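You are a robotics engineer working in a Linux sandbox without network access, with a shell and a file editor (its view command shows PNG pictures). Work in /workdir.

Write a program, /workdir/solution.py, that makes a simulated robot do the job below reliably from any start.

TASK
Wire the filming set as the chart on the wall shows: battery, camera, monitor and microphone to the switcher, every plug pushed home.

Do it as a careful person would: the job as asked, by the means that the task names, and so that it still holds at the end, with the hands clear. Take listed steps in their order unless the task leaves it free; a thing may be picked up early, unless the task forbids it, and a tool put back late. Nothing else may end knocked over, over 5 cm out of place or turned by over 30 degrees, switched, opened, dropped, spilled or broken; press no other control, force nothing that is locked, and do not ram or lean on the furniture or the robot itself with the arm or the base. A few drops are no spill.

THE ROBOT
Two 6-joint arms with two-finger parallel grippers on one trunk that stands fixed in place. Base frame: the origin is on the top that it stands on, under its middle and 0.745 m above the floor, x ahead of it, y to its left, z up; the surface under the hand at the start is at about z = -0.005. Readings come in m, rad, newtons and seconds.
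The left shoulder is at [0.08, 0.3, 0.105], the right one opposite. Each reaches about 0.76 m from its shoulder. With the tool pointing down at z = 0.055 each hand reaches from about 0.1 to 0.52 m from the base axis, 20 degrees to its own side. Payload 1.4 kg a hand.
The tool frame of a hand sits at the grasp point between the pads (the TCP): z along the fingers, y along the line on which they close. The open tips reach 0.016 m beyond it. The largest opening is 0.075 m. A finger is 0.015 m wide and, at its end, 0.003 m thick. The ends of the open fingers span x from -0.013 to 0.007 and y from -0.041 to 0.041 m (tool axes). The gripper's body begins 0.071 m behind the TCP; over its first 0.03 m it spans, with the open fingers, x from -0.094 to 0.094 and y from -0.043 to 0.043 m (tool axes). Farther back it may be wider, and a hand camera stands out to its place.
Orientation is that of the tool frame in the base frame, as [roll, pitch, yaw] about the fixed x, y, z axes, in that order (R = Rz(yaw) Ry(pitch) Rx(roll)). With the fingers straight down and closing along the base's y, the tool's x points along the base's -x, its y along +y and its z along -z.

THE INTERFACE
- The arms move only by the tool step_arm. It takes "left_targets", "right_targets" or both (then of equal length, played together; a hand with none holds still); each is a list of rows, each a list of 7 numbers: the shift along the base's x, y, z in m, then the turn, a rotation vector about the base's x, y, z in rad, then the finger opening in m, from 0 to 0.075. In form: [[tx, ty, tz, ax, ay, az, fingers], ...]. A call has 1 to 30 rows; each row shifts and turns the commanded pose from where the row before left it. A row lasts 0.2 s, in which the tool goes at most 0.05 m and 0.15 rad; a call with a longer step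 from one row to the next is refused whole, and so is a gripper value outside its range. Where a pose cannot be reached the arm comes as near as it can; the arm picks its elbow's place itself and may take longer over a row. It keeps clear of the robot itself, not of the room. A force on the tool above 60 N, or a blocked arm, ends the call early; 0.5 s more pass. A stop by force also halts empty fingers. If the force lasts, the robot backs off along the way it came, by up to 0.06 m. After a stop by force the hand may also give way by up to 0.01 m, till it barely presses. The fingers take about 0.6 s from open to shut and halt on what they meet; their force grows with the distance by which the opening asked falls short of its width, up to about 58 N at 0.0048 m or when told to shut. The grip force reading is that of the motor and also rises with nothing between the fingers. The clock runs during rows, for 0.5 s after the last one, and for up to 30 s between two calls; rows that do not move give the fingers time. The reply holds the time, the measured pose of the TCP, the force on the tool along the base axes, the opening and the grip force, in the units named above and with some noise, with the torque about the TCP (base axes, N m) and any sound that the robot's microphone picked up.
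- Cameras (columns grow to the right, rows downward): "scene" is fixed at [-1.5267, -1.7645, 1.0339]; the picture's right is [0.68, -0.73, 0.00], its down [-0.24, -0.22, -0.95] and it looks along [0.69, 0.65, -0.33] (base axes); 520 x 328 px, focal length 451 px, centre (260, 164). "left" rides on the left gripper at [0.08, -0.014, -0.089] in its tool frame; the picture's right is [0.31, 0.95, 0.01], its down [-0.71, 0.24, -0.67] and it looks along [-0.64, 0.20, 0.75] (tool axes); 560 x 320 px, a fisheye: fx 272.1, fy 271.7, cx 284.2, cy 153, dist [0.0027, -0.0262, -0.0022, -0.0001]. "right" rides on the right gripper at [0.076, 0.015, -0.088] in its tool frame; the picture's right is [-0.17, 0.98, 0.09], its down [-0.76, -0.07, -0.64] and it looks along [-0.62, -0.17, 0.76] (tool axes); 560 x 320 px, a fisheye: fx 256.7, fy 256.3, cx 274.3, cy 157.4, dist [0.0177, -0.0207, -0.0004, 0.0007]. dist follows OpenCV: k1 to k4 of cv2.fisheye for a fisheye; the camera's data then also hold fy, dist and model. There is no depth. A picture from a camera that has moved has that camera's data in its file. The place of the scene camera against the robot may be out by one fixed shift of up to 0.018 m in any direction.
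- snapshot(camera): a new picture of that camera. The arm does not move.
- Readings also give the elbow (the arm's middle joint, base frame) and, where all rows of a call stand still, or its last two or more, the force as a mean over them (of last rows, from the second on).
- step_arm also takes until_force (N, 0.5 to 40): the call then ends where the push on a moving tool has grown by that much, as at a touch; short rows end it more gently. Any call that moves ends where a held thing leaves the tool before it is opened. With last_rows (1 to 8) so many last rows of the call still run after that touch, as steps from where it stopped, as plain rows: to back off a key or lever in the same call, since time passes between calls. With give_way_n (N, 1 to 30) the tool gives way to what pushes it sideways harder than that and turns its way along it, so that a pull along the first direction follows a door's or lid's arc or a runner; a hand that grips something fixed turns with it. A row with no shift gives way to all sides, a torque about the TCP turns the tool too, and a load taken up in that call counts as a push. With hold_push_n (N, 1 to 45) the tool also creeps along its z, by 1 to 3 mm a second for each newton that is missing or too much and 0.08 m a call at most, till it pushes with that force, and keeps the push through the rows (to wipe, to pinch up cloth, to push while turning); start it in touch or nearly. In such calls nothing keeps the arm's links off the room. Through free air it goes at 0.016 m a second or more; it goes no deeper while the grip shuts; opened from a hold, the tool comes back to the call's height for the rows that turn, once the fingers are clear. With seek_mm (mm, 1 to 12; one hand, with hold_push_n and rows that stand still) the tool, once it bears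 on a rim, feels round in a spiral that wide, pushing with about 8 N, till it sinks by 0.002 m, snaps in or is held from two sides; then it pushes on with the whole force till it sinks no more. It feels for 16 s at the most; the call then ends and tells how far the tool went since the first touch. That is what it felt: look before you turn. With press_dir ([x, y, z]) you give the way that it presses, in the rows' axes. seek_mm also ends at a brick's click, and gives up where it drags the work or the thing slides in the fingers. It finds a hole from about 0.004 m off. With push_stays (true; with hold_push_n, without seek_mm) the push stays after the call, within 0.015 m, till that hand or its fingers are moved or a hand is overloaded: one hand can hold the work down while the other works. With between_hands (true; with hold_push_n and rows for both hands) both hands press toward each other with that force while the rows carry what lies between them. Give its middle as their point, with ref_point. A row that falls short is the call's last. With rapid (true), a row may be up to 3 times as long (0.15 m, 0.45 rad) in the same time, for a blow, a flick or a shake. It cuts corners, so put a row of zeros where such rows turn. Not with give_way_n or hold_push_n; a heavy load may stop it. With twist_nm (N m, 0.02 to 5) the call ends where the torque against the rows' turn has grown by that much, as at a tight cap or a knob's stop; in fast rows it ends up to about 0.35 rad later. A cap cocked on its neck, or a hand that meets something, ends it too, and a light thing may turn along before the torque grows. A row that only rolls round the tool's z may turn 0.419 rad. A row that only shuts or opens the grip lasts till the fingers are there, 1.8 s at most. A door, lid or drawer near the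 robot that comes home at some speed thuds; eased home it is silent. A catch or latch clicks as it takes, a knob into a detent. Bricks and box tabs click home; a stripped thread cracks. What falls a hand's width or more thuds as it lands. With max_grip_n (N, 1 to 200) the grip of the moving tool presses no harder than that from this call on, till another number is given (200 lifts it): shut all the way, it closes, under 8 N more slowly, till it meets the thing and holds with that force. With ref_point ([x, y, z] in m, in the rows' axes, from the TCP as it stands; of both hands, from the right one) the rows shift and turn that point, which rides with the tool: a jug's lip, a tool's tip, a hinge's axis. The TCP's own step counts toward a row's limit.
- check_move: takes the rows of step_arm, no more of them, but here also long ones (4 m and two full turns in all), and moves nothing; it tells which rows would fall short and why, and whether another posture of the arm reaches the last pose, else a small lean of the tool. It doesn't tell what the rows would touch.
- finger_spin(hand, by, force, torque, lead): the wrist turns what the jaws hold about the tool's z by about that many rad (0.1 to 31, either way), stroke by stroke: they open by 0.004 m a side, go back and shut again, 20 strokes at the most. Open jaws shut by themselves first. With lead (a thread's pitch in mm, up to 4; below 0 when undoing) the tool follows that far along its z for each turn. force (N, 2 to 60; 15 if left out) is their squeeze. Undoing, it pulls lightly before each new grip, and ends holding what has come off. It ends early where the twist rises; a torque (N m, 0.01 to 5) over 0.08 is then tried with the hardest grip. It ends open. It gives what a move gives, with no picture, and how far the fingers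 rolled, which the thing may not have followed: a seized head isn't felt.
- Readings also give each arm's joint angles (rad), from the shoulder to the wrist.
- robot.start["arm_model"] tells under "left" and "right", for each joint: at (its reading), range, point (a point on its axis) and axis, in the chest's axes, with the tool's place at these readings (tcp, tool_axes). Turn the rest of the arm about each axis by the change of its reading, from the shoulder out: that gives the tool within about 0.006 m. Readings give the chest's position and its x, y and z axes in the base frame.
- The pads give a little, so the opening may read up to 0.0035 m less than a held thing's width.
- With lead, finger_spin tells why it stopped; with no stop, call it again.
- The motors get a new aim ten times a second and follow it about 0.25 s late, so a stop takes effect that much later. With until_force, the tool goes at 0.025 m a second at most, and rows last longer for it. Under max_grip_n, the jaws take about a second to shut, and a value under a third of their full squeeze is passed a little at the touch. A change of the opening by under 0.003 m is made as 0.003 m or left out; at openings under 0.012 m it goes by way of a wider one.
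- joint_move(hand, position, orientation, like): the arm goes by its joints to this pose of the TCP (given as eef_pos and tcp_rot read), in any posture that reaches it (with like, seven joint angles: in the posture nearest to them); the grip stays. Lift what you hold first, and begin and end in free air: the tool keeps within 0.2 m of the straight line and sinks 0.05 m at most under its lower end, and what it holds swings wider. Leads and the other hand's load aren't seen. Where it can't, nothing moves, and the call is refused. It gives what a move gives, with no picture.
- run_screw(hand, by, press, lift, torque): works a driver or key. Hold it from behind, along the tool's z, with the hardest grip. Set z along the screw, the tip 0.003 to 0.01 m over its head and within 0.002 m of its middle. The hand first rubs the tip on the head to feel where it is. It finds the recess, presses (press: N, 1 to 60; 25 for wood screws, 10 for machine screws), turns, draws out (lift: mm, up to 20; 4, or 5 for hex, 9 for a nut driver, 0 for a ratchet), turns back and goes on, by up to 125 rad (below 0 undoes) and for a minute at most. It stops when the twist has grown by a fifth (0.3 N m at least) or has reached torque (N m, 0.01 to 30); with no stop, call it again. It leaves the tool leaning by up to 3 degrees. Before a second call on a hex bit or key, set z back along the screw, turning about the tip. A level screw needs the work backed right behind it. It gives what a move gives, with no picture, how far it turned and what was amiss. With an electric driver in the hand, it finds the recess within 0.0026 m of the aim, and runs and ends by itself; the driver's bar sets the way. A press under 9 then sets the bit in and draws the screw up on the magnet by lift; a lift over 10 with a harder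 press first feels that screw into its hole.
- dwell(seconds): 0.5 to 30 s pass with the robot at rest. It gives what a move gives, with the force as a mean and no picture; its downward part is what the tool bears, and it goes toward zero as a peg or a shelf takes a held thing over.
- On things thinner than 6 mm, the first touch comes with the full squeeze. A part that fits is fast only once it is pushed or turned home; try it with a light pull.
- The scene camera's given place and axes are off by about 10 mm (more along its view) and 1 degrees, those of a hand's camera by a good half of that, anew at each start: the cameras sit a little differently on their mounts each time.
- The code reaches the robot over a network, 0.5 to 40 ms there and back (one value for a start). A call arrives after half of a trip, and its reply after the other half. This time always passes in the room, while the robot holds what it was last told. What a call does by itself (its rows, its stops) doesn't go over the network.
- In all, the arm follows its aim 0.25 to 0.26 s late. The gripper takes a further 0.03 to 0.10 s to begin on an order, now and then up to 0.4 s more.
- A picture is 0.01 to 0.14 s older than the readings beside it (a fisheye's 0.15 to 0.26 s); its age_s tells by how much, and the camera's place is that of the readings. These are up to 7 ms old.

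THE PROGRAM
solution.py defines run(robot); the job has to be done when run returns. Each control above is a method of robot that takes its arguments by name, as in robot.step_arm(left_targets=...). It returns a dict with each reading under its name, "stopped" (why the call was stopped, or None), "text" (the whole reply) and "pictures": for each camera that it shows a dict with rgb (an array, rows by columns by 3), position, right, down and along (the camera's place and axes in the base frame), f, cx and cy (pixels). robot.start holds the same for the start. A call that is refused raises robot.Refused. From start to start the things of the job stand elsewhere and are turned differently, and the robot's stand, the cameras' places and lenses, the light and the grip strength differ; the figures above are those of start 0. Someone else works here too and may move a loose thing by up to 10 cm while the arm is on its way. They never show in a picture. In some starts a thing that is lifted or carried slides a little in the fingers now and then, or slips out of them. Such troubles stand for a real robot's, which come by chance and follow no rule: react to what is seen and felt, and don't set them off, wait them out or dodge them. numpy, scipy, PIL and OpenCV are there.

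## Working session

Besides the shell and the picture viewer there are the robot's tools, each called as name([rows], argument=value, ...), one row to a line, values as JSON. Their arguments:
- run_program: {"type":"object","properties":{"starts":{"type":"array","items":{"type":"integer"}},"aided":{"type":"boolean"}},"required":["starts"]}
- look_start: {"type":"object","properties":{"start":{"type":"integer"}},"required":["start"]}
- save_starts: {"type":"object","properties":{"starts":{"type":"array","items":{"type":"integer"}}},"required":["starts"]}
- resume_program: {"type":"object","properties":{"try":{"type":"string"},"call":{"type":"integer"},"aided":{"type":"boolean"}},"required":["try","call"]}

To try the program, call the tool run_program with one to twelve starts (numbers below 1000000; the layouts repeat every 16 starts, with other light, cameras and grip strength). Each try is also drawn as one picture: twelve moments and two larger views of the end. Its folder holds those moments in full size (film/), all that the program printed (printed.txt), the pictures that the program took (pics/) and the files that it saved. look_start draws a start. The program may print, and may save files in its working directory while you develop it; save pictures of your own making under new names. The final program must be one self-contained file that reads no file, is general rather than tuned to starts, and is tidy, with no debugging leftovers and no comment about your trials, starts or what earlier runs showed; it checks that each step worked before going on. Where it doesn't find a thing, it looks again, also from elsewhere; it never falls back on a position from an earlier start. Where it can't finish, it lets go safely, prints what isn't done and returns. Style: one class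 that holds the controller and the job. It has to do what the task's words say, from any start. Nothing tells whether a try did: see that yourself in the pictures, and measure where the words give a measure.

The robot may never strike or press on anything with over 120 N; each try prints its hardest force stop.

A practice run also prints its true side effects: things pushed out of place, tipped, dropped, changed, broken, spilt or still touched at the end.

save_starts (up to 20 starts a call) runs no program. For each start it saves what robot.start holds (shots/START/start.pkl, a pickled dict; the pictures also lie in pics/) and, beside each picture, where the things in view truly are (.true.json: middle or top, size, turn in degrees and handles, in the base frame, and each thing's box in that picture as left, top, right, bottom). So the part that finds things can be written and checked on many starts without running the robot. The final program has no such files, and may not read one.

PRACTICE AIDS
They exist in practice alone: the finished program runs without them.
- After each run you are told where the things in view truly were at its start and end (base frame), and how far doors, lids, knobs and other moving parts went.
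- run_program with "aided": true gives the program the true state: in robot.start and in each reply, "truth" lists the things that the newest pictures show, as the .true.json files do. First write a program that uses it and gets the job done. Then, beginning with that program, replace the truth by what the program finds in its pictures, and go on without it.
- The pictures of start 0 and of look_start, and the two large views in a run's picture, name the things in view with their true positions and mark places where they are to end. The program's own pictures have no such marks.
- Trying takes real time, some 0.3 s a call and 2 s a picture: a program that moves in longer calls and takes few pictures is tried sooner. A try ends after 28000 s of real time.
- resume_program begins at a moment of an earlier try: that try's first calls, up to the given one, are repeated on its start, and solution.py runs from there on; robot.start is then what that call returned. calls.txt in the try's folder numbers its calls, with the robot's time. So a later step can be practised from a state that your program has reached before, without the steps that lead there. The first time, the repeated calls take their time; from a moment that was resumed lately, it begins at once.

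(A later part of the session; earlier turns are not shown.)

```bash
cd /workdir && ls && wc -l src/*.py && cat src/a_head.py src/b_motion.py
```

```text
dev
keep
pics
runs
shots
solution.py
src
start0
view
  177 src/a_head.py
  256 src/b_motion.py
  249 src/c_faces.py
  147 src/d_leads.py
   42 src/d_wall.py
  195 src/e_pick.py
  186 src/f_insert.py
   87 src/g_gear.py
  144 src/h_job.py
    4 src/z_main.py
 1487 total
"""Wire the filming set: battery, camera, monitor and microphone to the switcher."""
from collections import Counter
from functools import partial
from types import SimpleNamespace as Record

import cv2
import numpy as np
from scipy.spatial.transform import Rotation

UP = np.array([0.0, 0.0, 1.0])
SIDE = {'left': 1, 'right': -1}
OTHER = {'left': 'right', 'right': 'left'}

# The arms. A hand's position is that of its toe: the rear corner of the fingertips.
AXES = np.array([[0, 0, 1], [0, 1, 0], [0, 1, 0], [0, 1, 0], [-1, 0, 0], [0, 0, 1]], float)
TOE = np.array([0.0065, 0.0, 0.014])
LINKS = np.array([[0.02, 0, 0], [0, 0, 0.264], [-0.06, 0, 0.245], [0, 0, 0.0741], [0, 0, 0],
                  TOE + [0.0442, 0, 0.1662]])
LOWEST = np.array([-2.583, -1.536, 0.035, -1.536, -1.536, -2.059])
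HIGHEST = np.array([2.583, 2.059, 3.054, 1.536, 1.536, 2.059])
STIFFNESS = np.array([170.0, 260.0, 260.0, 14.0, 14.0, 6.0])
# An arm's errors: six joint zeros, the camera's turn and shift on its mount, three sags, the foot's shift.
NO_ERROR = np.zeros(18)
USUAL_ERROR = np.r_[np.zeros(12), 0.037, -0.04, 0.14, 0.002, 0, 0.003]
ERROR_SPREAD = np.r_[0.012, 0.012, 0.014, 0.04, 0.03, 0.035, [0.007] * 3, [0.005] * 3, 0.015, 0.04, 0.07, 0.003, 0.003, 0.004]
# The readings are about right in the middle of an arm's reach, so its foot makes up for the joint zeros.
FOOT_PER_ZERO = np.array([[0, -0.015, 0.24, 0.254, 0, 0], [-0.29, 0, 0, 0, -0.18, -0.05], [0, 0.27, 0.21, -0.05, 0, 0]])
WIDE = 0.075
PAD = np.array([-0.009, 0.0, -0.008])  # the middle of the pads, from the toe
# A fingertip's corners, from the toe: the toe, its outside, up the back, the front corner, up the front.
FINGERTIP = np.array([[0, 0, 0], [0, 2, 0], [0, 5.5, -22], [-13, 0, 0], [-22, 0, -12]]) / 1000
# Balls that cover a finger and the rest of the hand: x, y, z in the tool frame, radius (mm).
FINGER_BALLS = np.array([[5, 1.5, 13.5, 2.5], [-5, 1.5, 13.5, 2.5], [3, 3, -2, 4], [-17, 3, -2, 4],
                         [1, 6, -20, 6], [-29, 6, -20, 6], [-41, 8, -34, 8], [-4, 12, -50, 12],
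                         [-30, 12, -46, 12], [-53, 11, -48, 11], [-68, 11, -59, 11]]) / 1000
HAND_BALLS = np.array([[-5, 35, -76, 16], [-5, -35, -76, 16], [-66, 35, -76, 16], [-66, -35, -76, 16],
                       [-36, 35, -76, 16], [-36, -35, -76, 16], [-76, 0, -98, 20], [-44, 0, -110, 34],
                       [25, 0, -105, 16], [55, 0, -102, 16]]) / 1000

# The gear, in mm at nominal size, with the side on which to look for it first.
# Blocks: from and to behind the face, half width, height.
SOCKET_HEIGHT, DEPTH = 0.041, 0.122
GEAR = {
    'switcher': Record(side=0, width=254, name_size=11.7, blocks=[(0, 122, 127, 79)],
                       sockets=[(-103.5, 'power', '12 V', 11.7), (-62.1, 'video', 'IN 1', 11.7),
                                (-20.7, 'video', 'IN 2', 11.7), (20.7, 'video', 'OUT', 11.7),
                                (62.1, 'sound', 'MIC', 11.7), (103.5, 'sound', 'PHONES', 7.9)]),
    'battery': Record(side=1, width=80, name_size=11.7, blocks=[(0, 122, 40, 118), (20, 102, 8, 148)],
                      sockets=[(0, 'power', '12 V', 11.7)]),
    'camera': Record(side=1, width=94, name_size=11.7, blocks=[(0, 122, 47, 68), (0, 20, 20, 129), (20, 110, 42, 146)],
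                     sockets=[(0, 'video', 'VIDEO', 10.7)]),
    'monitor': Record(side=-1, width=100, name_size=11.7, blocks=[(0, 122, 50, 68), (35, 95, 78, 194)],
                      sockets=[(0, 'video', 'VIDEO', 10.7)]),
    'microphone': Record(side=-1, width=80, name_size=9.5, blocks=[(0, 122, 40, 68), (20, 110, 20, 210)],
                         sockets=[(0, 'sound', 'SOUND', 9.1)]),
}
# Where a piece can be lifted, in m: behind the face, height, width; and the hand's possible turns against it.
HANDLES = {'camera': (0.03, 0.118, 0.058, [0, 180]), 'battery': (0.062, 0.136, 0.011, [0, 180]),
           'microphone': (0.052, 0.168, 0.035, range(-90, 91, 15))}
LETTER_WIDTH = dict.fromkeys('ABCDHNRU', 0.722) | dict.fromkeys('EPSVXY', 0.667) | {
    'G': 0.778, 'I': 0.278, 'L': 0.611, 'M': 0.833, 'O': 0.778, 'T': 0.611, 'W': 0.944, '1': 0.556, '2': 0.556, ' ': 0.278}
DOTS = 8  # per mm, in the drawings of the faces

# The chart, in mm to the right of and below its first socket label: its bounds, and its texts with their x, y and size.
CHART = (-304, -96, 88, 192)
CHART_HEADINGS = [('LIVE AT SIX', -192, -73.5, 35.5), ('WIRING', 1, -74, 37), ('SWITCHER', 16.5, -32.5, 21.5)]
CHART_LABELS = [('12 V', 0, 0, 31), ('IN 1', -3, 34.5, 29), ('IN 2', -2, 69, 30), ('OUT', 1.5, 103.5, 30),
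                ('MIC', -2, 138, 30), ('PHONES', 23.5, 172.5, 25)]
CHART_NAMES = {'battery': 25, 'camera': 25, 'monitor': 25, 'microphone': 20}
# The batten that backs the gear: its middle, ahead and to the left of the chart's first label, and half its length.
BATTEN, BATTEN_HALF = np.array([-0.168, 0.068, 0.0]), 0.407

# The leads, in mm at nominal size: half sizes of a plug's body, the opening of fingers that hold it square,
# the length of its metal tip, and the mix of red, green and blue that brings out its colour.
LEADS = {
    'white': Record(kind='power', half=(13.5, 6.65, 6.65), grip=12, tip=8.5, tint=(0.33, 0.33, 0.33)),
    'red': Record(kind='video', half=(13.5, 9.85, 6.2), grip=19.1, tip=9, tint=(1.6, -2.1, 0.5)),
    'blue': Record(kind='video', half=(13.5, 9.85, 6.2), grip=19.1, tip=9, tint=(-0.9, -0.9, 1.8)),
    'yellow': Record(kind='sound', half=(13.5, 6.65, 6.65), grip=12, tip=28.5, tint=(-0.3, 2.0, -1.7)),
}
FLAT_SPREAD = np.array([0.008, 0.008, np.pi, 0, 0, 0])  # x, y, yaw, rise, roll and gap to the table of a loose plug
ASKEW_SPREAD = np.array([0.004, 0.004, 0.8, 0.3, 1.6, 0.025])  # the same where its cord holds it up
GRIP_POINT = np.array([-0.0085, 0.0, -0.005])  # the toe on a held plug, from the middle of its body
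TILTS = np.radians([37, 43, 32, 48])
STANDOFF = 0.038  # how far short of home a plug is first brought
SEAT_SPREAD = np.array([0.003, 0.0005, 0.0015, 0.015, 0.07, 0.01])  # shifts, yaw, rise and roll of a held plug
SLIP_SPREAD = np.array([0.007, 0.0005, 0.005, 0.015, 0.22, 0.01])  # the same after it has slipped
DEEP_SEAT = np.array([-0.014, 0, 0.008, 0, 0, 0])  # where a plug sits that was gripped while its cord held it up
CORD_REACH = 0.375
STEADY_PUSH = 20  # N; the arm bears more than this only briefly
PUSHES = (40, 48)  # N, at the most, in one try after another
WIGGLE = 0.035 * np.array([[0, 0, 0], [0, 1, 0], [0, -1, 0], [0, 0, 1], [0, 0, -1], [0, 0, 0], [0, 0, 0]])
PROBES = [(0, 0), (0, 1.5), (0, -1.5), (1.5, 0), (-1.5, 0)]  # mm to the left and up

# Poses of the left hand for looking: x, y, z, yaw, tilt. The right hand takes their mirror images.
SURVEY = [(0.2, 0.3, 0.17, 5, 38), (0.19, 0.26, 0.16, -15, 8), (0.2, 0.1, 0.17, -35, 12),
          (0.22, 0.12, 0.13, 15, 38), (0.23, 0.03, 0.13, -30, 40)]
LOOKOUTS = [(0.22, 0.1, 0.12, -15, 0), (0.22, 0.16, 0.12, -60, 0), (0.22, 0.2, 0.12, 20, -5),
            (0.22, 0.34, 0.12, -60, 8), (0.24, 0.34, 0.12, 65, 0)]
# Looks at the ends of the row, from before the switcher's face: how far to the hand's side, and yaw.
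SIDE_LOOKS = [(0.27, 55), (0.42, -20), (0.52, -45), (0.15, 60), (0.36, 25), (0.2, 0), (0.05, -20)]
PARKED = (0.16, 0.38, 0.22, 35, 35)
# Close views for the calibration: which piece, counted from the hand's side; yaw, tilt, roll, height.
CLOSE_UPS = [(2, 0, 35, 25, 0.05), (2, 40, 25, -10, 0.06), (2, -50, 45, -20, 0.03), (1, 0, 30, -25, 0.05),
             (1, 30, 45, 10, 0.04), (0, 0, 35, 0, 0.05), (0, -30, 25, 20, 0.05)]


def turn(vector):
    """The rotation matrices of rotation vectors."""
    return Rotation.from_rotvec(np.reshape(vector, (-1, 3))).as_matrix().reshape(np.shape(vector) + (3,))


def turn_between(first, second):
    """The rotation vectors, in the base frame, that take one orientation to another."""
    return Rotation.from_matrix(second @ np.swapaxes(first, -1, -2)).as_rotvec()


def ahead(yaw):
    return np.stack([np.cos(yaw), np.sin(yaw), 0.0 * yaw], -1)


def bearing(vectors):
    return np.arctan2(vectors[..., 1], vectors[..., 0])


def nearest(angle, other):
    """An angle, with so many full turns that it comes nearest to another."""
    return other + (angle - other + np.pi) % (2 * np.pi) - np.pi


def heading(yaw, rise=0.0, roll=0.0):
    """Axes (ahead, left, up) that head along yaw, rolled about that way and then raised."""
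    return turn(np.multiply.outer(yaw, UP)) @ turn(np.multiply.outer(roll, [1, 0, 0])) @ turn(np.multiply.outer(rise, [0, -1, 0]))


def attitude(yaw, tilt, roll=0.0):
    """The orientation of a hand that heads along yaw with its fingers leaning forward by tilt."""
    return heading(yaw, tilt, roll) @ np.diag([-1.0, 1.0, -1.0])


def length(vectors):
    return np.linalg.norm(vectors, axis=-1)


def circle(count):
    angles = np.arange(count) * 2 * np.pi / count
    return np.stack([np.cos(angles), np.sin(angles)], -1)


def grid(*values):
    """All combinations of these values, one to a row."""
    return np.stack(np.meshgrid(*values, indexing='ij'), -1).reshape(-1, len(values))


def climb(score, start, spread, rounds=7, count=300):
    """Random search for the best score, narrowing round the best trials. Returns the score and its place."""
    random = np.random.default_rng(0)
    trials = start + spread * random.uniform(-1, 1, (3 * count, len(spread)))
    for _ in range(rounds):
        scores = score(trials)
        best = trials[np.argsort(-scores)[:20]]
        steps = best[random.integers(20, size=count)] - best[random.integers(20, size=count)]
        trials = np.vstack([best, best[random.integers(8, size=count)] + steps * random.random((count, 1))])
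    return scores.max(), best[0]


def fit(misses, start, prior, spread, tolerances):
    """Gauss-Newton fit near a prior. In each round, misses beyond that round's tolerance count less."""
    x = np.array(start, float)
    for tolerance in tolerances:
        miss = misses(x)
        slopes = np.array([misses(x + step) - miss for step in np.diag(spread) * 1e-3]) * 1e3
        weighted = slopes / (1 + (miss / tolerance) ** 2)
        x -= spread * np.linalg.solve(weighted @ slopes.T + np.eye(len(x)), weighted @ miss + (x - prior) / spread)
    return x


class Wirer:
    """Finds the gear and the leads with the hand cameras and plugs the leads in, one end at a time."""

    def __init__(self, robot):
        self.robot = robot
        self.reading = robot.start
        self.snaps = self.pops = 0
        self.error = {hand: NO_ERROR for hand in SIDE}
        self.grip = {hand: min(0.075, robot.start[hand + '_opening']) for hand in SIDE}
        self.aim = {hand: self.motors(hand) for hand in SIDE}
        self.table, self.scale = -0.005, 1.0
        self.gear = {}
        self.batten = None
        self.seated = {}
        self.stuck = set()
        self.astray = set()
        self.held = None
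        self.roll = 1.1
        self.toes = []
        self.mounts = {hand: self.mount(hand) for hand in SIDE}
        self.drawings = {name: self.draw_face(name) for name in GEAR}

    # ---------------------------------------------------------------- kinematics

    def foot(self, hand, error):
        error = self.error[hand] if error is None else error
        return [0.06, 0.3 * SIDE[hand], 0.105] + FOOT_PER_ZERO @ error[:6] + error[15:]

    def chain(self, hand, joints, error=None):
        """Toe position, tool orientation, and the joints' points and axes, for one posture or many."""
        point = self.foot(hand, error) + np.zeros(joints.shape[:-1] + (1,))
        frame, points, axes = np.eye(3), [], []
        for i in range(6):
            frame = frame @ turn(joints[..., i, None] * AXES[i])
            points.append(point)
            axes.append(frame @ AXES[i])
            point = point + frame @ LINKS[i]
        return point, frame, np.stack(points, -2), np.stack(axes, -2)

    def posture(self, hand, toe, frame, error=None):
        """The joint angles for one pose or many; NaN where a pose is too far away."""
        wrist = toe - frame @ LINKS[5] - self.foot(hand, error)
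        q1 = bearing(wrist)
        local = turn(-q1[..., None] * UP) @ frame
        pitch = np.arctan2(local[..., 0, 2], local[..., 2, 2]) % (2 * np.pi)
        out = length(wrist[..., :2]) - LINKS[0, 0] - LINKS[3, 2] * np.sin(pitch)
        high = wrist[..., 2] - LINKS[3, 2] * np.cos(pitch)
        upper, fore = length(LINKS[1]), length(LINKS[2])
        cosine = (out ** 2 + high ** 2 - upper ** 2 - fore ** 2) / (2 * upper * fore)
        bend = np.arccos(np.where(np.abs(cosine) <= 1, cosine, np.nan))
        q2 = np.arctan2(out, high) - np.arctan2(fore * np.sin(bend), upper + fore * np.cos(bend))
        q3 = bend - np.arctan2(LINKS[2, 0], LINKS[2, 2])
        return np.stack([q1, q2, q3, pitch - q2 - q3, np.arcsin(np.clip(local[..., 1, 2], -1, 1)),
                         np.arctan2(local[..., 1, 0], local[..., 1, 1])], -1)

    def offsets(self, hand, joints, error=None):
        """By how much the joints truly differ from the motors' readings: zero errors and sag."""
        error = self.error[hand] if error is None else error
        _, frame, points, axes = self.chain(hand, joints)
        weight = points[..., 5:, :] + 0.05 * frame[..., None, :, 2]
        lever = np.sum(np.cross(weight - points, -UP) * axes, -1)
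        return error[:6] + lever * np.r_[0, error[12], error[12], error[13], error[14], 0]

    def motors(self, hand):
        frame = Rotation.from_euler('xyz', self.reading[hand + '_tcp_rot']).as_matrix()
        return self.posture(hand, self.reading[hand + '_eef_pos'] + frame @ TOE, frame, NO_ERROR)

    def joints(self, hand):
        motors = self.motors(hand)
        return motors + self.offsets(hand, motors)

    def pose(self, hand):
        return self.chain(hand, self.joints(hand))[:2]

    def leeway(self, hand, joints):
        """How far (rad) postures stay from the joints' ends and from a stretched elbow."""
        motors = joints - self.error[hand][:6]
        room = np.minimum(np.minimum(motors - LOWEST, HIGHEST - motors).min(-1), motors[..., 2] - 0.45)
        return np.nan_to_num(room, nan=-1.0)

    # ---------------------------------------------------------------- keeping clear

    def balls(self, hand, joints, opening):
        """Centres and radii of balls that cover the hand and the forearm."""
        toe, frame, points, axes = self.chain(hand, joints)
        finger = FINGER_BALLS + [0, opening / 2, 0, 0]
        own = np.vstack([finger, finger * [1, -1, 1, 1], HAND_BALLS, [0.088, -0.017 * SIDE[hand], -0.099, 0.016]])
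        elbow, wrist, knuckle = points[..., 2, :], points[..., 3, :], points[..., 4, :]
        arm = [knuckle, knuckle + 0.05 * axes[..., 4, :]] + [wrist + t * (elbow - wrist) for t in np.linspace(0, 1, 5)]
        centres = toe[..., None, :] + (own[:, :3] - TOE) @ np.swapaxes(frame, -1, -2)
        return np.concatenate([centres, np.stack(arm, -2)], -2), np.r_[own[:, 3], [0.04] * 2, [0.05] * 5]

    def blocks(self, names):
        """Upright boxes round pieces of gear: middle, half sizes and yaw."""
        boxes = []
        for name in names:
            place = self.gear[name]
            for front, back, half, top in np.array(GEAR[name].blocks) * self.scale / 1000:
                middle = np.r_[place[:2], self.table + top / 2] + ahead(place[3]) * (front + back) / 2
                boxes.append([*middle, (back - front) / 2, half, top / 2, place[3]])
        return boxes

    def obstacles(self, but=None):
        boxes = [[0, 0, 0.04, 0.045, 0.045, 0.06, 0], [-0.01, 0, 0.3, 0.025, 0.025, 0.3, 0]]
        for side in SIDE.values():
            boxes += [[0.06, 0.3 * side, 0, 0.038, 0.1, 0.02, 0], [0.068, 0.3 * side, 0.07, 0.044, 0.042, 0.08, 0]]
        for name, label in self.seated:
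            yaw = self.gear[name][3]
            boxes.append([*(self.socket(name, label) - 0.02 * ahead(yaw)), 0.02, 0.01, 0.007, yaw])
        return np.array(boxes + self.blocks(name for name in self.gear if name != but))

    @staticmethod
    def distances(points, boxes):
        """The distances from points to boxes; the last axis runs over the boxes."""
        d = points[..., None, :] - boxes[:, :3]
        cos, sin = np.cos(boxes[:, 6]), np.sin(boxes[:, 6])
        out = np.abs(np.stack([d[..., 0] * cos + d[..., 1] * sin, d[..., 1] * cos - d[..., 0] * sin, d[..., 2]], -1))
        out -= boxes[:, 3:6]
        return length(np.maximum(out, 0)) + np.minimum(out.max(-1), 0)

    def clearance(self, hand, joints, opening, but=None, other_arm=True):
        """The gap between the arm in these postures and the gear, the seated plugs and the robot."""
        centres, radii = self.balls(hand, joints, opening)
        gap = (self.distances(centres, self.obstacles(but)).min(-1) - radii).min(-1)
        if other_arm:
            others, sizes = self.balls(OTHER[hand], self.joints(OTHER[hand]), self.grip[OTHER[hand]])
            gap = np.minimum(gap, (length(centres[..., None, :] - others) - sizes - radii[:, None]).min((-1, -2)) - 0.02)
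        return gap

    # ---------------------------------------------------------------- moving

    def drive(self, hand, path, still=0, **options):
        """Send the motors through these angles, from where they were last told to be."""
        toes, frames, _, _ = self.chain(hand, np.vstack([self.aim[hand], *path]))
        tcps, steps = toes - frames @ TOE, []
        for i in range(len(path)):
            step = np.r_[tcps[i + 1] - tcps[i], turn_between(frames[i], frames[i + 1])]
            parts = int(max(length(step[:3]) / 0.049, length(step[3:]) / 0.148)) + 1
            steps += [step / parts] * parts
        rows = [[*map(float, step), float(self.grip[hand])] for step in steps + [[0] * 6] * still]
        for first in range(0, len(rows), 30):
            self.reading = self.robot.step_arm(**{hand + '_targets': rows[first:first + 30]}, **options)
            self.listen(self.reading)
            if self.reading['stopped']:
                self.aim[hand] = self.motors(hand)
                return False
        if len(path):
            self.aim[hand] = path[-1]
        return True

    def listen(self, reply):
        """Count the sounds of plugs that snap home and that pop out."""
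        self.snaps += str(reply.get('heard')).count('snap')
        self.pops += str(reply.get('heard')).count('pop')
        return reply

    def follow(self, hand, path, still=0, **options):
        """Move through free air along true joint angles."""
        self.aim[hand] = self.motors(hand)
        motors = path - self.offsets(hand, path - self.error[hand][:6])
        return self.drive(hand, np.clip(motors, LOWEST + 0.01, HIGHEST - 0.01), still, **options)

    def straight(self, hand, start, goal, step):
        """The postures on the toe's straight line between two postures, without the first."""
        (toe, end), (frame, last), _, _ = self.chain(hand, np.array([start, goal]))
        spin = turn_between(frame, last)
        count = int(max(length(end - toe) / step, length(spin) / 0.12)) + 1
        share = np.arange(1, count + 1)[:, None] / count
        return self.posture(hand, toe + share * (end - toe), turn(share * spin) @ frame)

    def swing(self, hand, start, goal, step):
        """The postures between two postures as the joints turn evenly, without the first."""
        toes, frames, _, _ = self.chain(hand, np.linspace(start, goal, 11))
        count = int(10 * max(length(np.diff(toes, axis=0)).max() / step,
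                             length(turn_between(frames[:-1], frames[1:])).max() / 0.12)) + 1
        return np.linspace(start, goal, count + 1)[1:]

    def route(self, hand, goal, step, tether=None):
        """A clear path to a posture, high above the leads. A tether (point, radius) keeps it within a cord's reach."""
        start, opening = self.joints(hand), max(self.grip[hand], self.reading[hand + '_opening'])
        ends = np.array([start, goal])
        toes, frames, _, _ = self.chain(hand, ends)
        stake, reach = tether or (toes[0], np.inf)
        reach = max(reach, length(toes - stake).max())
        end_gaps = self.clearance(hand, ends, opening)
        end_room = min(0.03, self.leeway(hand, ends).min() - 0.005)
        if end_gaps[1] < -0.002 and self.clearance(hand, goal, self.grip[hand]) < -0.002:
            return None

        def clear(path):
            if self.leeway(hand, path).min() < end_room or np.abs(np.diff(path, axis=0)).max(initial=0) > 0.5:
                return False
            way = self.chain(hand, path)[0]
            if length(way - stake).max() > reach + 0.005:
                return False
            spans = length((way[:, None] - toes)[..., :2])
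            centres, radii = self.balls(hand, path, opening)
            floor = np.minimum(self.table + 0.06, (toes[:, 2] - 0.02 + 0.3 * np.maximum(spans - 0.04, 0)).min(1))
            wanted = np.minimum(0.02, (end_gaps - 0.003 + 0.1 * spans).min(1))
            return np.all((centres[..., 2] - radii).min(1) > floor) and np.all(self.clearance(hand, path, opening) > wanted)

        lift = np.clip(self.table + 0.1 - toes[:, 2:], 0, 0.5 * length(toes[1, :2] - toes[0, :2]))
        tops = toes + lift * (0.5 * UP - 0.6 * frames[..., 2]) - stake
        raised = self.posture(hand, stake + tops * np.minimum(1, reach / length(tops))[:, None], frames)
        raised = np.where(self.leeway(hand, raised)[:, None] > end_room, raised, ends)
        random = np.random.default_rng(0)
        for attempt in range(400):
            spread, leg = 0.1 + attempt / 600, self.swing if attempt else self.straight
            stops = [start, raised[0], raised[1], goal]
            if attempt > 1:
                stops[1:3] = [start + (goal - start) * share + random.normal([0, -spread, 0, 0, 0, 0], spread)
                              for share in ([0.5], [0.1, 0.9])[attempt % 2]]
            if clear(path := np.vstack([leg(hand, a, b, step) for a, b in zip(stops, stops[1:])])):
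                return path
        return None

    def travel(self, hand, toe, frame, step=0.04, tether=None, still=1):
        """Go to a pose round whatever is in the way. Tells whether the hand got there."""
        goal = self.posture(hand, np.asarray(toe, float), frame)
        path = self.route(hand, goal, step, tether) if self.leeway(hand, goal) > 0 else None
        return path is not None and self.follow(hand, path, still) and length(self.pose(hand)[0] - toe) < 0.025

    def shift(self, hand, toe, frame, step=0.02, still=0, **options):
        """Go straight to a pose nearby, as far as the arm reaches. Tells whether the hand got there."""
        goal = self.posture(hand, np.asarray(toe, float), frame)
        if np.isnan(goal).any():
            return False
        path = self.straight(hand, self.joints(hand), goal, step)
        return not np.isnan(path).any() and self.follow(hand, path, still, **options)

    def settle(self, hand, toe, frame, tolerance=0.0005, tries=5):
        """Correct the hand's pose until the soft joints have truly brought it there."""
        for _ in range(tries):
            if length(self.pose(hand)[0] - toe) < tolerance:
                break
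            if not self.shift(hand, toe, frame, still=1):
                return False
        return True

    def room(self, hand, toes, frames, opening, but=None):
        """The gap that the arm has round it in these poses; below zero where it can't take them."""
        joints = self.posture(hand, toes, frames)
        leeway = self.leeway(hand, joints)
        gap = self.clearance(hand, np.nan_to_num(joints), opening, but, other_arm=False)
        return np.minimum(gap, (leeway - 0.01) * 0.2)

    def fingers(self, hand, opening):
        self.grip[hand] = opening
        self.drive(hand, [], still=2)
        return self.reading[hand + '_opening']

    def socket(self, name, label):
        place = self.gear[name]
        across = next(socket[0] for socket in GEAR[name].sockets if socket[2] == label)
        return place[:3] + ahead(place[3] - np.pi / 2) * across * self.scale / 1000
```

```bash
cd /workdir && cat src/e_pick.py src/h_job.py src/g_gear.py src/z_main.py
```

```text
    # ---------------------------------------------------------------- picking plugs up

    @staticmethod
    def mirrored(hand, x, y, z, yaw, tilt):
        return np.array([x, y * SIDE[hand], z]), attitude(np.radians(yaw * SIDE[hand]), np.radians(tilt))

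    def parked(self, hand):
        return length(self.pose(hand)[0] - self.mirrored(hand, *PARKED)[0]) < 0.03

    def park(self, hand):
        if not self.parked(hand):
            self.travel(hand, *self.mirrored(hand, *PARKED))

    def look_at(self, hand, toe, frame):
        """The view from a pose, or None where the hand doesn't get there."""
        self.park(OTHER[hand])
        self.grip[hand] = WIDE
        return self.look(hand) if self.travel(hand, toe, frame, still=2) else None

    def look_from(self, hand, pose):
        return self.look_at(hand, *self.mirrored(hand, *pose)) or self.look(hand)

    def search(self, colours, thorough):
        """Look over the table, from more and more places, for the loose plugs of these colours. Also returns the views."""
        found, views = {colour: [] for colour in colours}, []
        wanted = {colour: 2 - list(self.seated.values()).count(colour) for colour in colours}
        first, second = sorted(SIDE, key=self.parked)
        for hand, pose in [(hand, pose) for hand, poses in ((first, LOOKOUTS[:3]), (second, LOOKOUTS), (first, LOOKOUTS[3:]))
                           for pose in poses]:
            views.append(self.look_from(hand, pose))
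            self.watch(views[-1])
            for colour in colours:
                found[colour] = self.distinct(found[colour] + self.find_plugs(views[-1], colour))
            if not thorough and all(sum(plug.score > 0.85 for plug in found[colour]) >= wanted[colour] for colour in colours):
                break
        return {colour: [plug for plug in found[colour][:wanted[colour]] if plug.score > 0.65] for colour in colours}, views

    def clutter(self, plug, spots, opening):
        """How much of other leads lies where the fingers would close at these spots (x, y, yaw), from 0 to 1."""
        view = plug.view
        others = cv2.blur(sum(paint for colour, paint in view.paints.items() if colour != plug.colour), (3, 3))
        sweep = grid(np.linspace(-0.008, 0.012, 6), np.linspace(-1, 1, 17) * (opening / 2 + 0.004), [0.003])
        points = np.c_[spots[:, :2], np.full(len(spots), self.table)][:, None] + sweep @ turn(-spots[:, 2:] * UP)
        return np.sort(self.sample(others, self.project(view, self.eye(view), points)))[:, -4:].mean(1).clip(0, 1)

    def width(self, colour):
        return 2 * LEADS[colour].half[1] * self.scale / 1000

    def grasps(self, plug, hand, ways, on_cord=False, margin=0.005):
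        """The grasps of a plug, or of its cord, in these ways (turn, tilt) that the hand can make."""
        width = 0.005 if on_cord else self.width(plug.colour)
        found = []
        for spot in plug.cord[1:20:2] if on_cord else [plug.place]:
            yaws, tilts, behind = spot[2] + ways[:, 0], ways[:, 1], length(spot[:2] - plug.place[:2])
            toes = np.r_[spot[:2], self.table] - 0.003 * ahead(spot[2]) + (GRIP_POINT[0] + 0.003) * ahead(yaws)
            frames = attitude(yaws, tilts)
            hovers = toes + 0.055 * UP - 0.03 * tilts[:, None] * ahead(yaws), attitude(yaws, 0.6 * tilts)
            for slack in (0.018, 0.009):
                opening = width + slack
                room = np.minimum(self.room(hand, toes, frames, opening), self.room(hand, *hovers, opening))
                clutter = self.clutter(plug, np.c_[toes[:, :2], yaws], opening)
                costs = (6 * np.maximum(clutter - 0.2, 0) + 0.004 / np.maximum(room, 1e-4) + 0.004 / slack
                         + 0.05 * np.abs(np.sin(ways[:, 0])) / slack + on_cord + 10 * behind)
                found += [Record(plug=plug, hand=hand, way=ways[i], toe=toes[i], frame=frames[i], opening=opening, width=width,
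                                 hover=(hovers[0][i], hovers[1][i]), on_cord=on_cord, spot=spot, behind=behind, cost=costs[i])
                          for i in np.flatnonzero(room > margin)]
        return sorted(found, key=lambda grasp: grasp.cost)

    def touch_down(self, hand, toe, frame):
        """Lower the fingers on to the table, and tell whether they got that far."""
        for force in (4, 7):
            if self.pose(hand)[0][2] > toe[2] + 0.004:
                self.shift(hand, toe - 0.012 * UP, frame, step=0.003, until_force=force)
        return self.pose(hand)[0][2] < toe[2] + 0.009

    def take(self, grasp):
        """Look at a plug from close by, then grip and lift it. Returns the grasp that was made, or None."""
        hand, colour, way = grasp.hand, grasp.plug.colour, grasp.way
        self.park(OTHER[hand])
        for _ in range(3):
            self.grip[hand] = grasp.opening
            if not self.travel(hand, *grasp.hover, still=2):
                return None
            view = self.look(hand)
            plugs = [plug for plug in self.find_plugs(view, colour)
                     if length(plug.place[:2] - grasp.plug.place[:2]) < 0.12]
            if plugs:
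                plug = min(plugs, key=lambda plug: length(plug.place[:2] - grasp.plug.place[:2]))
                options = self.grasps(plug, hand, way + grid([0, -0.15, 0.15, -0.3, 0.3], [0]), grasp.on_cord, 0.001)
            else:
                options = [grasp] * grasp.on_cord
            if not options:
                return None
            planned, grasp = grasp, min(options, key=lambda option: option.cost + 20 * length(option.toe - grasp.toe))
            if length(grasp.toe - planned.toe) < 0.015 and length(turn_between(grasp.frame, planned.frame)) < 0.3:
                break
        self.grip[hand] = grasp.opening
        if not (self.settle(hand, grasp.toe + 0.018 * UP, grasp.frame, 0.001, 3) and self.touch_down(hand, grasp.toe, grasp.frame)):
            return self.let_go(hand)
        toe, sight = self.pose(hand)[0], grasp.toe - self.eye(view)[0]
        self.shift(hand, grasp.toe + sight * min(toe[2] - self.table, 0.005) / sight[2] + 0.0015 * UP, grasp.frame, still=1)
        least, most = (0.001, 0.016) if grasp.on_cord else (0.009, grasp.width + 0.0015 + 0.003 * grasp.plug.rolled)
        if not least < self.fingers(hand, 0) < most:
            return self.let_go(hand)
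        toe, frame = self.pose(hand)
        self.held = Record(colour=colour, width=grasp.width, tilt=grasp.way[1], seat=np.zeros(6),
                           tether=self.tether(colour, grasp.behind))
        self.shift(hand, toe + 0.06 * UP, frame)
        return grasp if self.holds(hand) else self.let_go(hand)

    def holds(self, hand):
        return self.grip[hand] == 0 and self.reading[hand + '_opening'] > 0.001

    def holds_square(self, hand, tolerance=0.0013):
        grip = LEADS[self.held.colour].grip * self.scale / 1000
        return self.holds(hand) and abs(self.reading[hand + '_opening'] - grip - 0.0003) < tolerance

    def let_go(self, hand):
        """Open the fingers a little and lift them off what they held."""
        self.fingers(hand, min(WIDE, max(self.grip[hand], self.reading[hand + '_opening'] + 0.012)))
        toe, frame = self.pose(hand)
        self.shift(hand, toe + 0.03 * UP - 0.02 * frame[:, 2], frame, step=0.012)

    def anchor(self, colour):
        """Where a lead is plugged in already: the socket and the yaw of its plug; or None."""
        return next(((self.socket(*socket), self.gear[socket[0]][3])
                     for socket, seated in self.seated.items() if seated == colour), None)

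    def tether(self, colour, behind=0.0):
        """The ball within which a lead that is held so far behind its plug doesn't pull at its other end."""
        anchor = self.anchor(colour)
        return anchor and (anchor[0] - 0.06 * ahead(anchor[1]), CORD_REACH - 1.1 * behind)

    def lay_down(self, hand, goals):
        """Take what the hand holds to the first of these goals that it can reach, so that its cord trails, and let it go."""
        for toe, frame, way in 2 * goals:
            starts = toe + 0.03 * UP - np.outer([np.clip((toe - self.pose(hand)[0]) @ way, 0, 0.06), 0], way)
            start = starts[int(self.room(hand, starts[0], frame, self.held.width) < 0.005)]
            if not self.holds(hand) or self.travel(hand, start, frame, 0.03, self.held.tether):
                break
        else:
            toe, frame = self.pose(hand)
            toes = np.r_[toe[:2], self.table] - np.outer([0, 0.03, 0.06], ahead(self.batten[3]))
            toe = toes[np.argmax(np.minimum(self.room(hand, toes, frame, 0.04), 0.02))]
        if self.holds(hand):
            self.shift(hand, toe + 0.012 * UP, frame)
            self.shift(hand, toe + 0.003 * UP, frame)
        self.let_go(hand)

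    def resting_places(self, plug, socket, taut):
        """Where a plug could lie (x, y, yaw) to be picked up for a socket, and what each costs."""
        x, y, twist = grid(np.arange(0.17, 0.43, 0.03), np.arange(-0.46, 0.461, 0.02), [-0.5, 0, 0.5]).T
        points, anchor = np.c_[x, y, np.full(len(x), self.table)], self.anchor(plug.colour)
        # A cord that is pushed together keeps its kinks, so every place leaves it as far drawn out.
        if anchor:
            pull = points - anchor[0] + 0.12 * ahead(anchor[1])
            stake = self.tether(plug.colour)[0][:2]
            spans, now = length(points[:, :2] - stake), min(length(plug.place[:2] - stake) + taut, CORD_REACH + 0.015 * taut)
            costs = np.where(spans < CORD_REACH, np.maximum(40 * (now - 0.025 - spans), 10 * (spans - now)).clip(0), np.inf)
        else:
            tail = plug.cord[:15][-1, :2] if len(plug.cord) else plug.place[:2]
            pull = points - np.r_[tail, self.table]
            costs = 15 * np.maximum(0.2 - length(pull), 0) + 2 * length(points[:, :2] - plug.place[:2])
        places = np.c_[x, y, bearing(pull) + twist]
        good = ((costs < 5) & (plug.side * np.sin(places[:, 2] - twist) > 0.25)
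                & (np.abs((points - self.batten[:3]) @ ahead(self.batten[3] + np.pi / 2)) < BATTEN_HALF - 0.02))
        places, points, twist, costs, room = places[good], points[good], twist[good], costs[good], np.zeros(good.sum())
        if not good.any():
            return places, costs
        for hand in SIDE:
            for tilt in self.tilts(hand, socket, plug.colour)[:1]:
                room = np.maximum(room, np.min([self.room(hand, points, attitude(places[:, 2] + stray, tilt), 0.04)
                                                for stray in (-0.35, 0.35, -twist)], 0))
        costs += np.where(room > 0.01, 0.03 / np.maximum(room, 0.01), np.inf) + np.abs(twist) + 2 * self.clutter(plug, places, 0.06)
        costs += 1 - self.sample(plug.view.bare, self.project(plug.view, self.eye(plug.view), points))
        return places[np.isfinite(costs)], costs[np.isfinite(costs)]

    def coils(self, grasp, toes, yaws):
        """Whether the wrist would wind a loop into the cord by taking a grasp to these places and yaws of the plug."""
        bearings = [bearing(toe - self.foot(grasp.hand, None)) - grasp.way[0] for toe in (grasp.toe, toes)]
        turned = nearest(yaws, bearings[1]) - nearest(grasp.spot[2], bearings[0])
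        lie = grasp.plug.side * np.pi / 2
        return np.abs(nearest(grasp.spot[2], lie) + turned - lie) > np.pi

    def destination(self, grasp, places, costs, roll=0.0):
        """The best of these resting places for a grasp: its cost, and a list of no or one goal for the hand."""
        if len(places):
            ways = ahead(places[:, 2])
            toes = np.c_[places[:, :2], np.full(len(places), self.table + 0.012 * abs(roll))] - 1.1 * grasp.behind * ways
            frames = turn(roll * ways) @ attitude(places[:, 2] + grasp.way[0], grasp.way[1])
            good = (self.room(grasp.hand, toes, frames, 0.04) > 0.01) & ~self.coils(grasp, toes, places[:, 2])
            best = np.argmin(np.where(good, costs, np.inf))
            if good[best]:
                return costs[best], [(toes[best], frames[best], ways[best])]
        return np.inf, []
    # ---------------------------------------------------------------- the job

    def watch(self, view):
        """Bring the places of the gear up to date from a view."""
        for name, place in self.gear.items():
            if reading := self.track(view, name, place):
                self.gear[name] = np.r_[reading[1][:2], self.table + SOCKET_HEIGHT * self.scale, reading[1][3]]

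    def look_for(self, names):
        """Look along the row, from more and more places, till these pieces of gear are found. Returns the views."""
        views, row = [], self.gear['switcher']
        for hand in sorted(SIDE, key=lambda hand: SIDE[hand] * sum(GEAR[name].side for name in names), reverse=True):
            for aside, yaw in SIDE[hand] * np.array(SIDE_LOOKS):
                toe = row[:3] + heading(row[3]) @ [-0.15, aside, 0.11]
                if names and (view := self.look_at(hand, toe, attitude(row[3] + np.radians(yaw), 0.5))):
                    views.append(view)
                    names = sorted(set(names) - set(self.discover([view], names)))
        return views

    def survey(self):
        """Find the gear, and calibrate the arms and their cameras on it. Returns the views."""
        for hand in SIDE:
            self.grip[hand] = WIDE
            self.shift(hand, self.pose(hand)[0] + [-0.01, 0, 0.06], attitude(0.0, 0.25))
            self.shift(hand, *self.mirrored(hand, *SURVEY[0]), step=0.04)
        views = [self.look_from(hand, pose) for hand in SIDE for pose in SURVEY]
        self.toes = [(views[i * len(SURVEY)], self.find_toes(hand, views)) for i, hand in enumerate(SIDE)]
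        self.discover(views, list(GEAR))
        self.calibrate(views)
        for name in GEAR:
            views += self.look_for({name} - set(self.gear))
        for hand, side in SIDE.items():
            near = sorted(self.gear, key=lambda name: -side * self.gear[name][1])
            for index, yaw, tilt, roll, up in CLOSE_UPS:
                place = self.gear[near[min(index, len(near) - 1)]]
                yaw = place[3] + side * np.radians(yaw)
                frame = attitude(yaw, np.radians(tilt), side * np.radians(roll))
                toes = place[:3] + up * UP - np.array([[0.07], [0.1], [0.13]]) * ahead(yaw)
                toes = toes[self.room(hand, toes, frame, WIDE) > 0.02]
                if len(toes) and (view := self.look_at(hand, toes[0], frame)):
                    views.append(view)
        self.calibrate(views)
        return views

    def open_links(self, links):
        """For each lead that isn't wired yet, the links that it may make."""
        found = {}
        for colour, lead in LEADS.items():
            for link in links:
                ends = {self.seated.get(socket) for socket in link}
                if (ends == {colour, None} or ends == {None} and colour not in self.seated.values()
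                        and GEAR[link[0][0]].sockets[0][1] == lead.kind):
                    found.setdefault(colour, []).append(link)
        return found

    def choices(self, plugs, link):
        """What could be done next with a lead's loose plugs: grasps that lead to a socket, or to a better place."""
        sockets, choices = sorted(link, key=lambda socket: self.socket(*socket)[1]), []
        lefts = [plug.place[1] + 0.15 * np.sin(plug.place[2]) for plug in plugs]
        for plug, left in zip(plugs, lefts):
            # The left end goes to the left socket, so that the stiff cord is never doubled back.
            end = int(left > (np.mean(lefts) if len(plugs) > 1 else self.gear['switcher'][1]))
            end = 1 - end if sockets[end] in self.seated else end
            socket, plug.side, grasps, ways = sockets[end], 2 * end - 1, [], grid([0, np.pi], [0.05, 0.55])
            places, costs = self.resting_places(plug, socket, plug.rolled)
            for hand in SIDE:
                for tilt in self.tilts(hand, socket, plug.colour)[:1]:
                    for grasp in self.grasps(plug, hand, grid([0, -0.15, 0.15], [tilt]))[:1]:
                        grasp.goals, grasp.way = [], grasp.way * [0, 1]
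                        grasp.cost += 4 * self.coils(grasp, self.socket(*socket), self.gear[socket[0]][3]) + 3 * plug.rolled
                        grasps.append(grasp)
                options = self.grasps(plug, hand, ways) + self.grasps(plug, hand, ways, on_cord=True)
                for grasp in {(*grasp.way, grasp.on_cord): grasp for grasp in options[::-1]}.values():
                    cost, grasp.goals = self.destination(grasp, places, costs)
                    grasp.cost += cost + 1.5
                    grasps += [grasp] * len(grasp.goals)
            for grasp in grasps:
                grasp.socket = socket
                grasp.cost += 2 * length(self.socket(*socket)[:2] - plug.place[:2]) + 2 * (not self.backed(socket[0]))
                if not self.anchor(plug.colour):
                    # Leads near the gear go first, before others are looped over them; and their outer ends first.
                    behind = np.mean([(self.batten[:2] - other.place[:2]) @ ahead(self.batten[3])[:2] for other in plugs])
                    grasp.cost += 15 * behind + 5 * (socket != link[0])
            choices += grasps
        return choices

    def carry_out(self, choice):
        """Pick a plug up and take it to its socket or its new place."""
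        hand, plug, grasp = choice.hand, choice.plug, self.take(choice)
        if not grasp or not choice.goals and self.plug_in(hand, choice.socket):
            return
        goals = choice.goals + [(grasp.toe, grasp.frame, ahead(grasp.spot[2]))]
        if LEADS[plug.colour].kind == 'video' and 0.01 < self.reading[hand + '_opening'] < 0.018 * self.scale:
            # A flat plug that is held on edge is drawn out and rolled on to its face, one way and next time the other.
            self.roll, rests = -self.roll, self.resting_places(plug, choice.socket, taut=True)
            goals = sum((self.destination(choice, *rests, roll)[1] for roll in (self.roll, -self.roll, 0)), []) + goals
        self.lay_down(hand, goals)

    def check_seats(self):
        """After a plug was heard to pop out, try the seated ones till it is found; the other end of the last lead first."""
        for socket in sorted(self.seated, key=lambda socket: self.seated[socket] != self.held.colour):
            if self.pops > 0:
                self.pops -= self.press_home(socket)
        self.pops = 0

    def wire(self, links):
        """Do the most promising thing, again and again, till all links are made or nothing helps."""
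        tried, fruitless, most = Counter(), 0, 0
        while (leads := self.open_links(links)) and fruitless < 12:
            begun = {colour: leads[colour] for colour in leads if self.anchor(colour)}
            leads = begun if begun and fruitless < 6 else leads
            self.look_for(self.astray)
            self.astray.clear()
            plugs, views = self.search(leads, fruitless % 4 == 3)
            crooked = [name for name in HANDLES if name in self.gear and not self.backed(name) and tried[name] < 3
                       and name not in (socket[0] for socket in self.seated)]
            if stand := next((stand for name in crooked for stand in self.stands(name, views)), None):
                tried[stand.name] += 1
                self.straighten(stand)
                self.astray.add(stand.name)
                continue
            choices = [choice for colour in leads for link in leads[colour] for choice in self.choices(plugs[colour], link)]
            for choice in choices:
                choice.key = choice.hand, choice.plug.colour, choice.socket, choice.on_cord, len(choice.goals), most
            if choices:
                choice = min(choices, key=lambda choice: choice.cost + 1.5 * tried[choice.key])
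                tried[choice.key] += 1
                self.carry_out(choice)
                if choice.socket in self.stuck:
                    self.press_home(choice.socket)
                self.check_seats()
            fruitless, most = (fruitless + 1) * (len(self.seated) <= most), max(most, len(self.seated))

    def run(self):
        chart = self.read_chart(self.survey())
        links = [((name, GEAR[name].sockets[0][2]), ('switcher', label)) for name, label in chart.items() if name in self.gear]
        self.wire(links)
        for socket in list(self.stuck):
            self.press_home(socket)
        for hand in SIDE:
            self.park(hand)
        for socket in sum(links, ()):
            if socket not in self.seated or socket in self.stuck:
                print('Not plugged in: %s, %s' % socket)

    # ---------------------------------------------------------------- setting the gear straight

    def run_out(self, place):
        """How far a piece of gear at this place can slide back before it meets the batten."""
        rear = place[:3] + DEPTH * self.scale * ahead(place[3])
        return max(0, (self.batten[:3] - rear) @ ahead(self.batten[3])) / max(0.1, np.cos(place[3] - self.batten[3]))

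    def backed(self, name):
        """Whether the batten would take a push on the face of this piece of gear squarely."""
        place = self.gear[name]
        rear = place[:3] + (DEPTH * self.scale + self.run_out(place)) * ahead(place[3])
        aside = (rear - self.batten[:3]) @ ahead(self.batten[3] + np.pi / 2)
        return abs(aside) < BATTEN_HALF - 0.02 and abs(place[3] - self.batten[3]) < 0.16 and self.run_out(place) < 0.055

    def passages(self, name):
        """Clear ways, as rows of places, that take a piece of gear to a square stand at the batten; the best first."""
        place, row, half = self.gear[name], heading(self.batten[3]), DEPTH * self.scale / 2
        body = (np.vstack([self.lattice(np.array(box), 5) for box in self.blocks([name])]) - place[:3]) @ heading(place[3])
        batten = [*(self.batten[:3] + 0.03 * row[:, 0])[:2], self.table, 0.02, BATTEN_HALF, 0.03, self.batten[3]]
        boxes, found = np.vstack([self.obstacles(but=name), batten]), []
        middle = place[:3] + half * ahead(place[3])
        back, aside, _ = (middle - self.batten[:3]) @ row
        share = np.linspace(0, 1, 15)[:, None]
        yaws = place[3] + (self.batten[3] - place[3]) * (1 - np.cos(np.pi * share[:, 0])) / 2
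        for goal, *detour in grid(aside + np.arange(-0.15, 0.151, 0.01), [0, -0.025, -0.05, -0.08], [0, -0.03, 0.03], [0]):
            if abs(goal) < BATTEN_HALF - 0.035:
                way = share * [-half - 0.012 - back, goal - aside, 0] + np.sin(np.pi * share) * detour
                places = np.c_[middle + way @ row.T - half * ahead(yaws), yaws]
                gaps = self.distances(places[:, None, :3] + body @ heading(-yaws), boxes).min((1, 2))
                if gaps.min() > min(0.008, gaps[0] - 0.003) and gaps[-1] > 0.01:
                    found.append((abs(goal) + 0.5 * length(detour) - 3 * np.minimum(gaps, 0.02)[[-1, 4, 7, 10]].sum(), places))
        return [places for _, places in sorted(found, key=lambda passage: passage[0])]

    def holds_on(self, name, places):
        """The best hold on a piece of gear for a passage: its cost, the hand, and the hand's poses."""
        behind, height, _, twists = HANDLES[name]
        points = places[:, :3] + self.scale * (behind * ahead(places[:, 3]) + (height - SOCKET_HEIGHT) * UP)
        twist, tilt = np.radians(grid(twists, [0, 15, 30, 45, 60])).T
        frames = attitude(places[:, 3] + twist[:, None], tilt[:, None])
        toes, holds = points - frames @ PAD, []
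        for hand in SIDE:
            room = np.minimum(self.room(hand, toes, frames, WIDE, but=name).min(1),
                              self.room(hand, (toes - 0.06 * frames[..., 2] + 0.02 * UP)[:, [0, -1]], frames[:, [0, -1]], WIDE).min(1))
            costs = np.where(room > 0.004, 0.01 / room.clip(0.004, 0.02) + 0.5 * tilt + np.abs(np.sin(twist)), np.inf)
            best = np.argmin(costs)
            holds.append((costs[best], hand, toes[best], frames[best]))
        return min(holds, key=lambda hold: hold[0])

    def litter(self, views, place):
        """How much of the leads lies where a piece of gear would stand, from 0 to 1."""
        floor = grid(np.arange(-0.002, 0.06, 0.004), np.arange(-0.044, 0.045, 0.004), [0.005 - SOCKET_HEIGHT])
        points, seen, covered = place[:3] + self.scale * floor @ heading(-place[3]), 0.5, 0
        for view in views:
            pixels = self.project(view, self.eye(view), points)
            covered, seen = covered + self.sample(sum(self.paint(view).values()), pixels), seen + self.sample(view.bare, pixels)
        return np.sort(covered / seen)[-6:].mean()

    def stands(self, name, views):
        """The best way to stand a piece of gear square before the batten, as a list of one or none."""
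        found = []
        for rank, places in enumerate(self.passages(name)[:40]):
            cost, hand, toes, frames = self.holds_on(name, places)
            if np.isfinite(cost) and self.litter(views, places[-1]) < 0.4:
                found.append(Record(name=name, hand=hand, toes=toes, frames=frames, cost=cost + 0.01 * rank))
        return sorted(found, key=lambda stand: stand.cost)[:1]

    def straighten(self, stand):
        """Lift a piece of gear by its top and set it down at its new stand."""
        hand, toes, frames = stand.hand, stand.toes, stand.frames
        self.park(OTHER[hand])
        self.grip[hand] = WIDE
        if not self.travel(hand, toes[0] - 0.06 * frames[0, :, 2] + 0.02 * UP, frames[0]):
            return
        if self.settle(hand, toes[0], frames[0], 0.002, 3) and abs(self.fingers(hand, 0) - HANDLES[stand.name][2]) < 0.008:
            for weight in range(4, 19, 2):
                if not self.press(hand, toes[0] + 0.006 * UP, frames[0], weight * UP) or self.pose(hand)[0][2] > toes[0, 2] + 0.005:
                    break
            if self.press(hand, toes + 0.016 * UP, frames, weight * UP):
                self.press(hand, toes[-1] + np.outer([0.008, 0.002, 0, 0], UP), frames[-1], np.outer([1, 1, 0.5, 0], weight * UP))
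            (toe, frame), place = self.pose(hand), self.gear[stand.name]
            spin = turn_between(frames[0], frame)[2]
            self.gear[stand.name] = np.r_[(toe + turn(spin * UP) @ (place[:3] - toes[0]))[:2], place[2], place[3] + spin]
        self.press(hand, *self.pose(hand), 0 * UP)
        self.fingers(hand, WIDE)
        toe, frame = self.pose(hand)
        self.shift(hand, toe - 0.06 * frame[:, 2] + 0.02 * UP, frame, step=0.012, still=2)


def run(robot):
    Wirer(robot).run()
```

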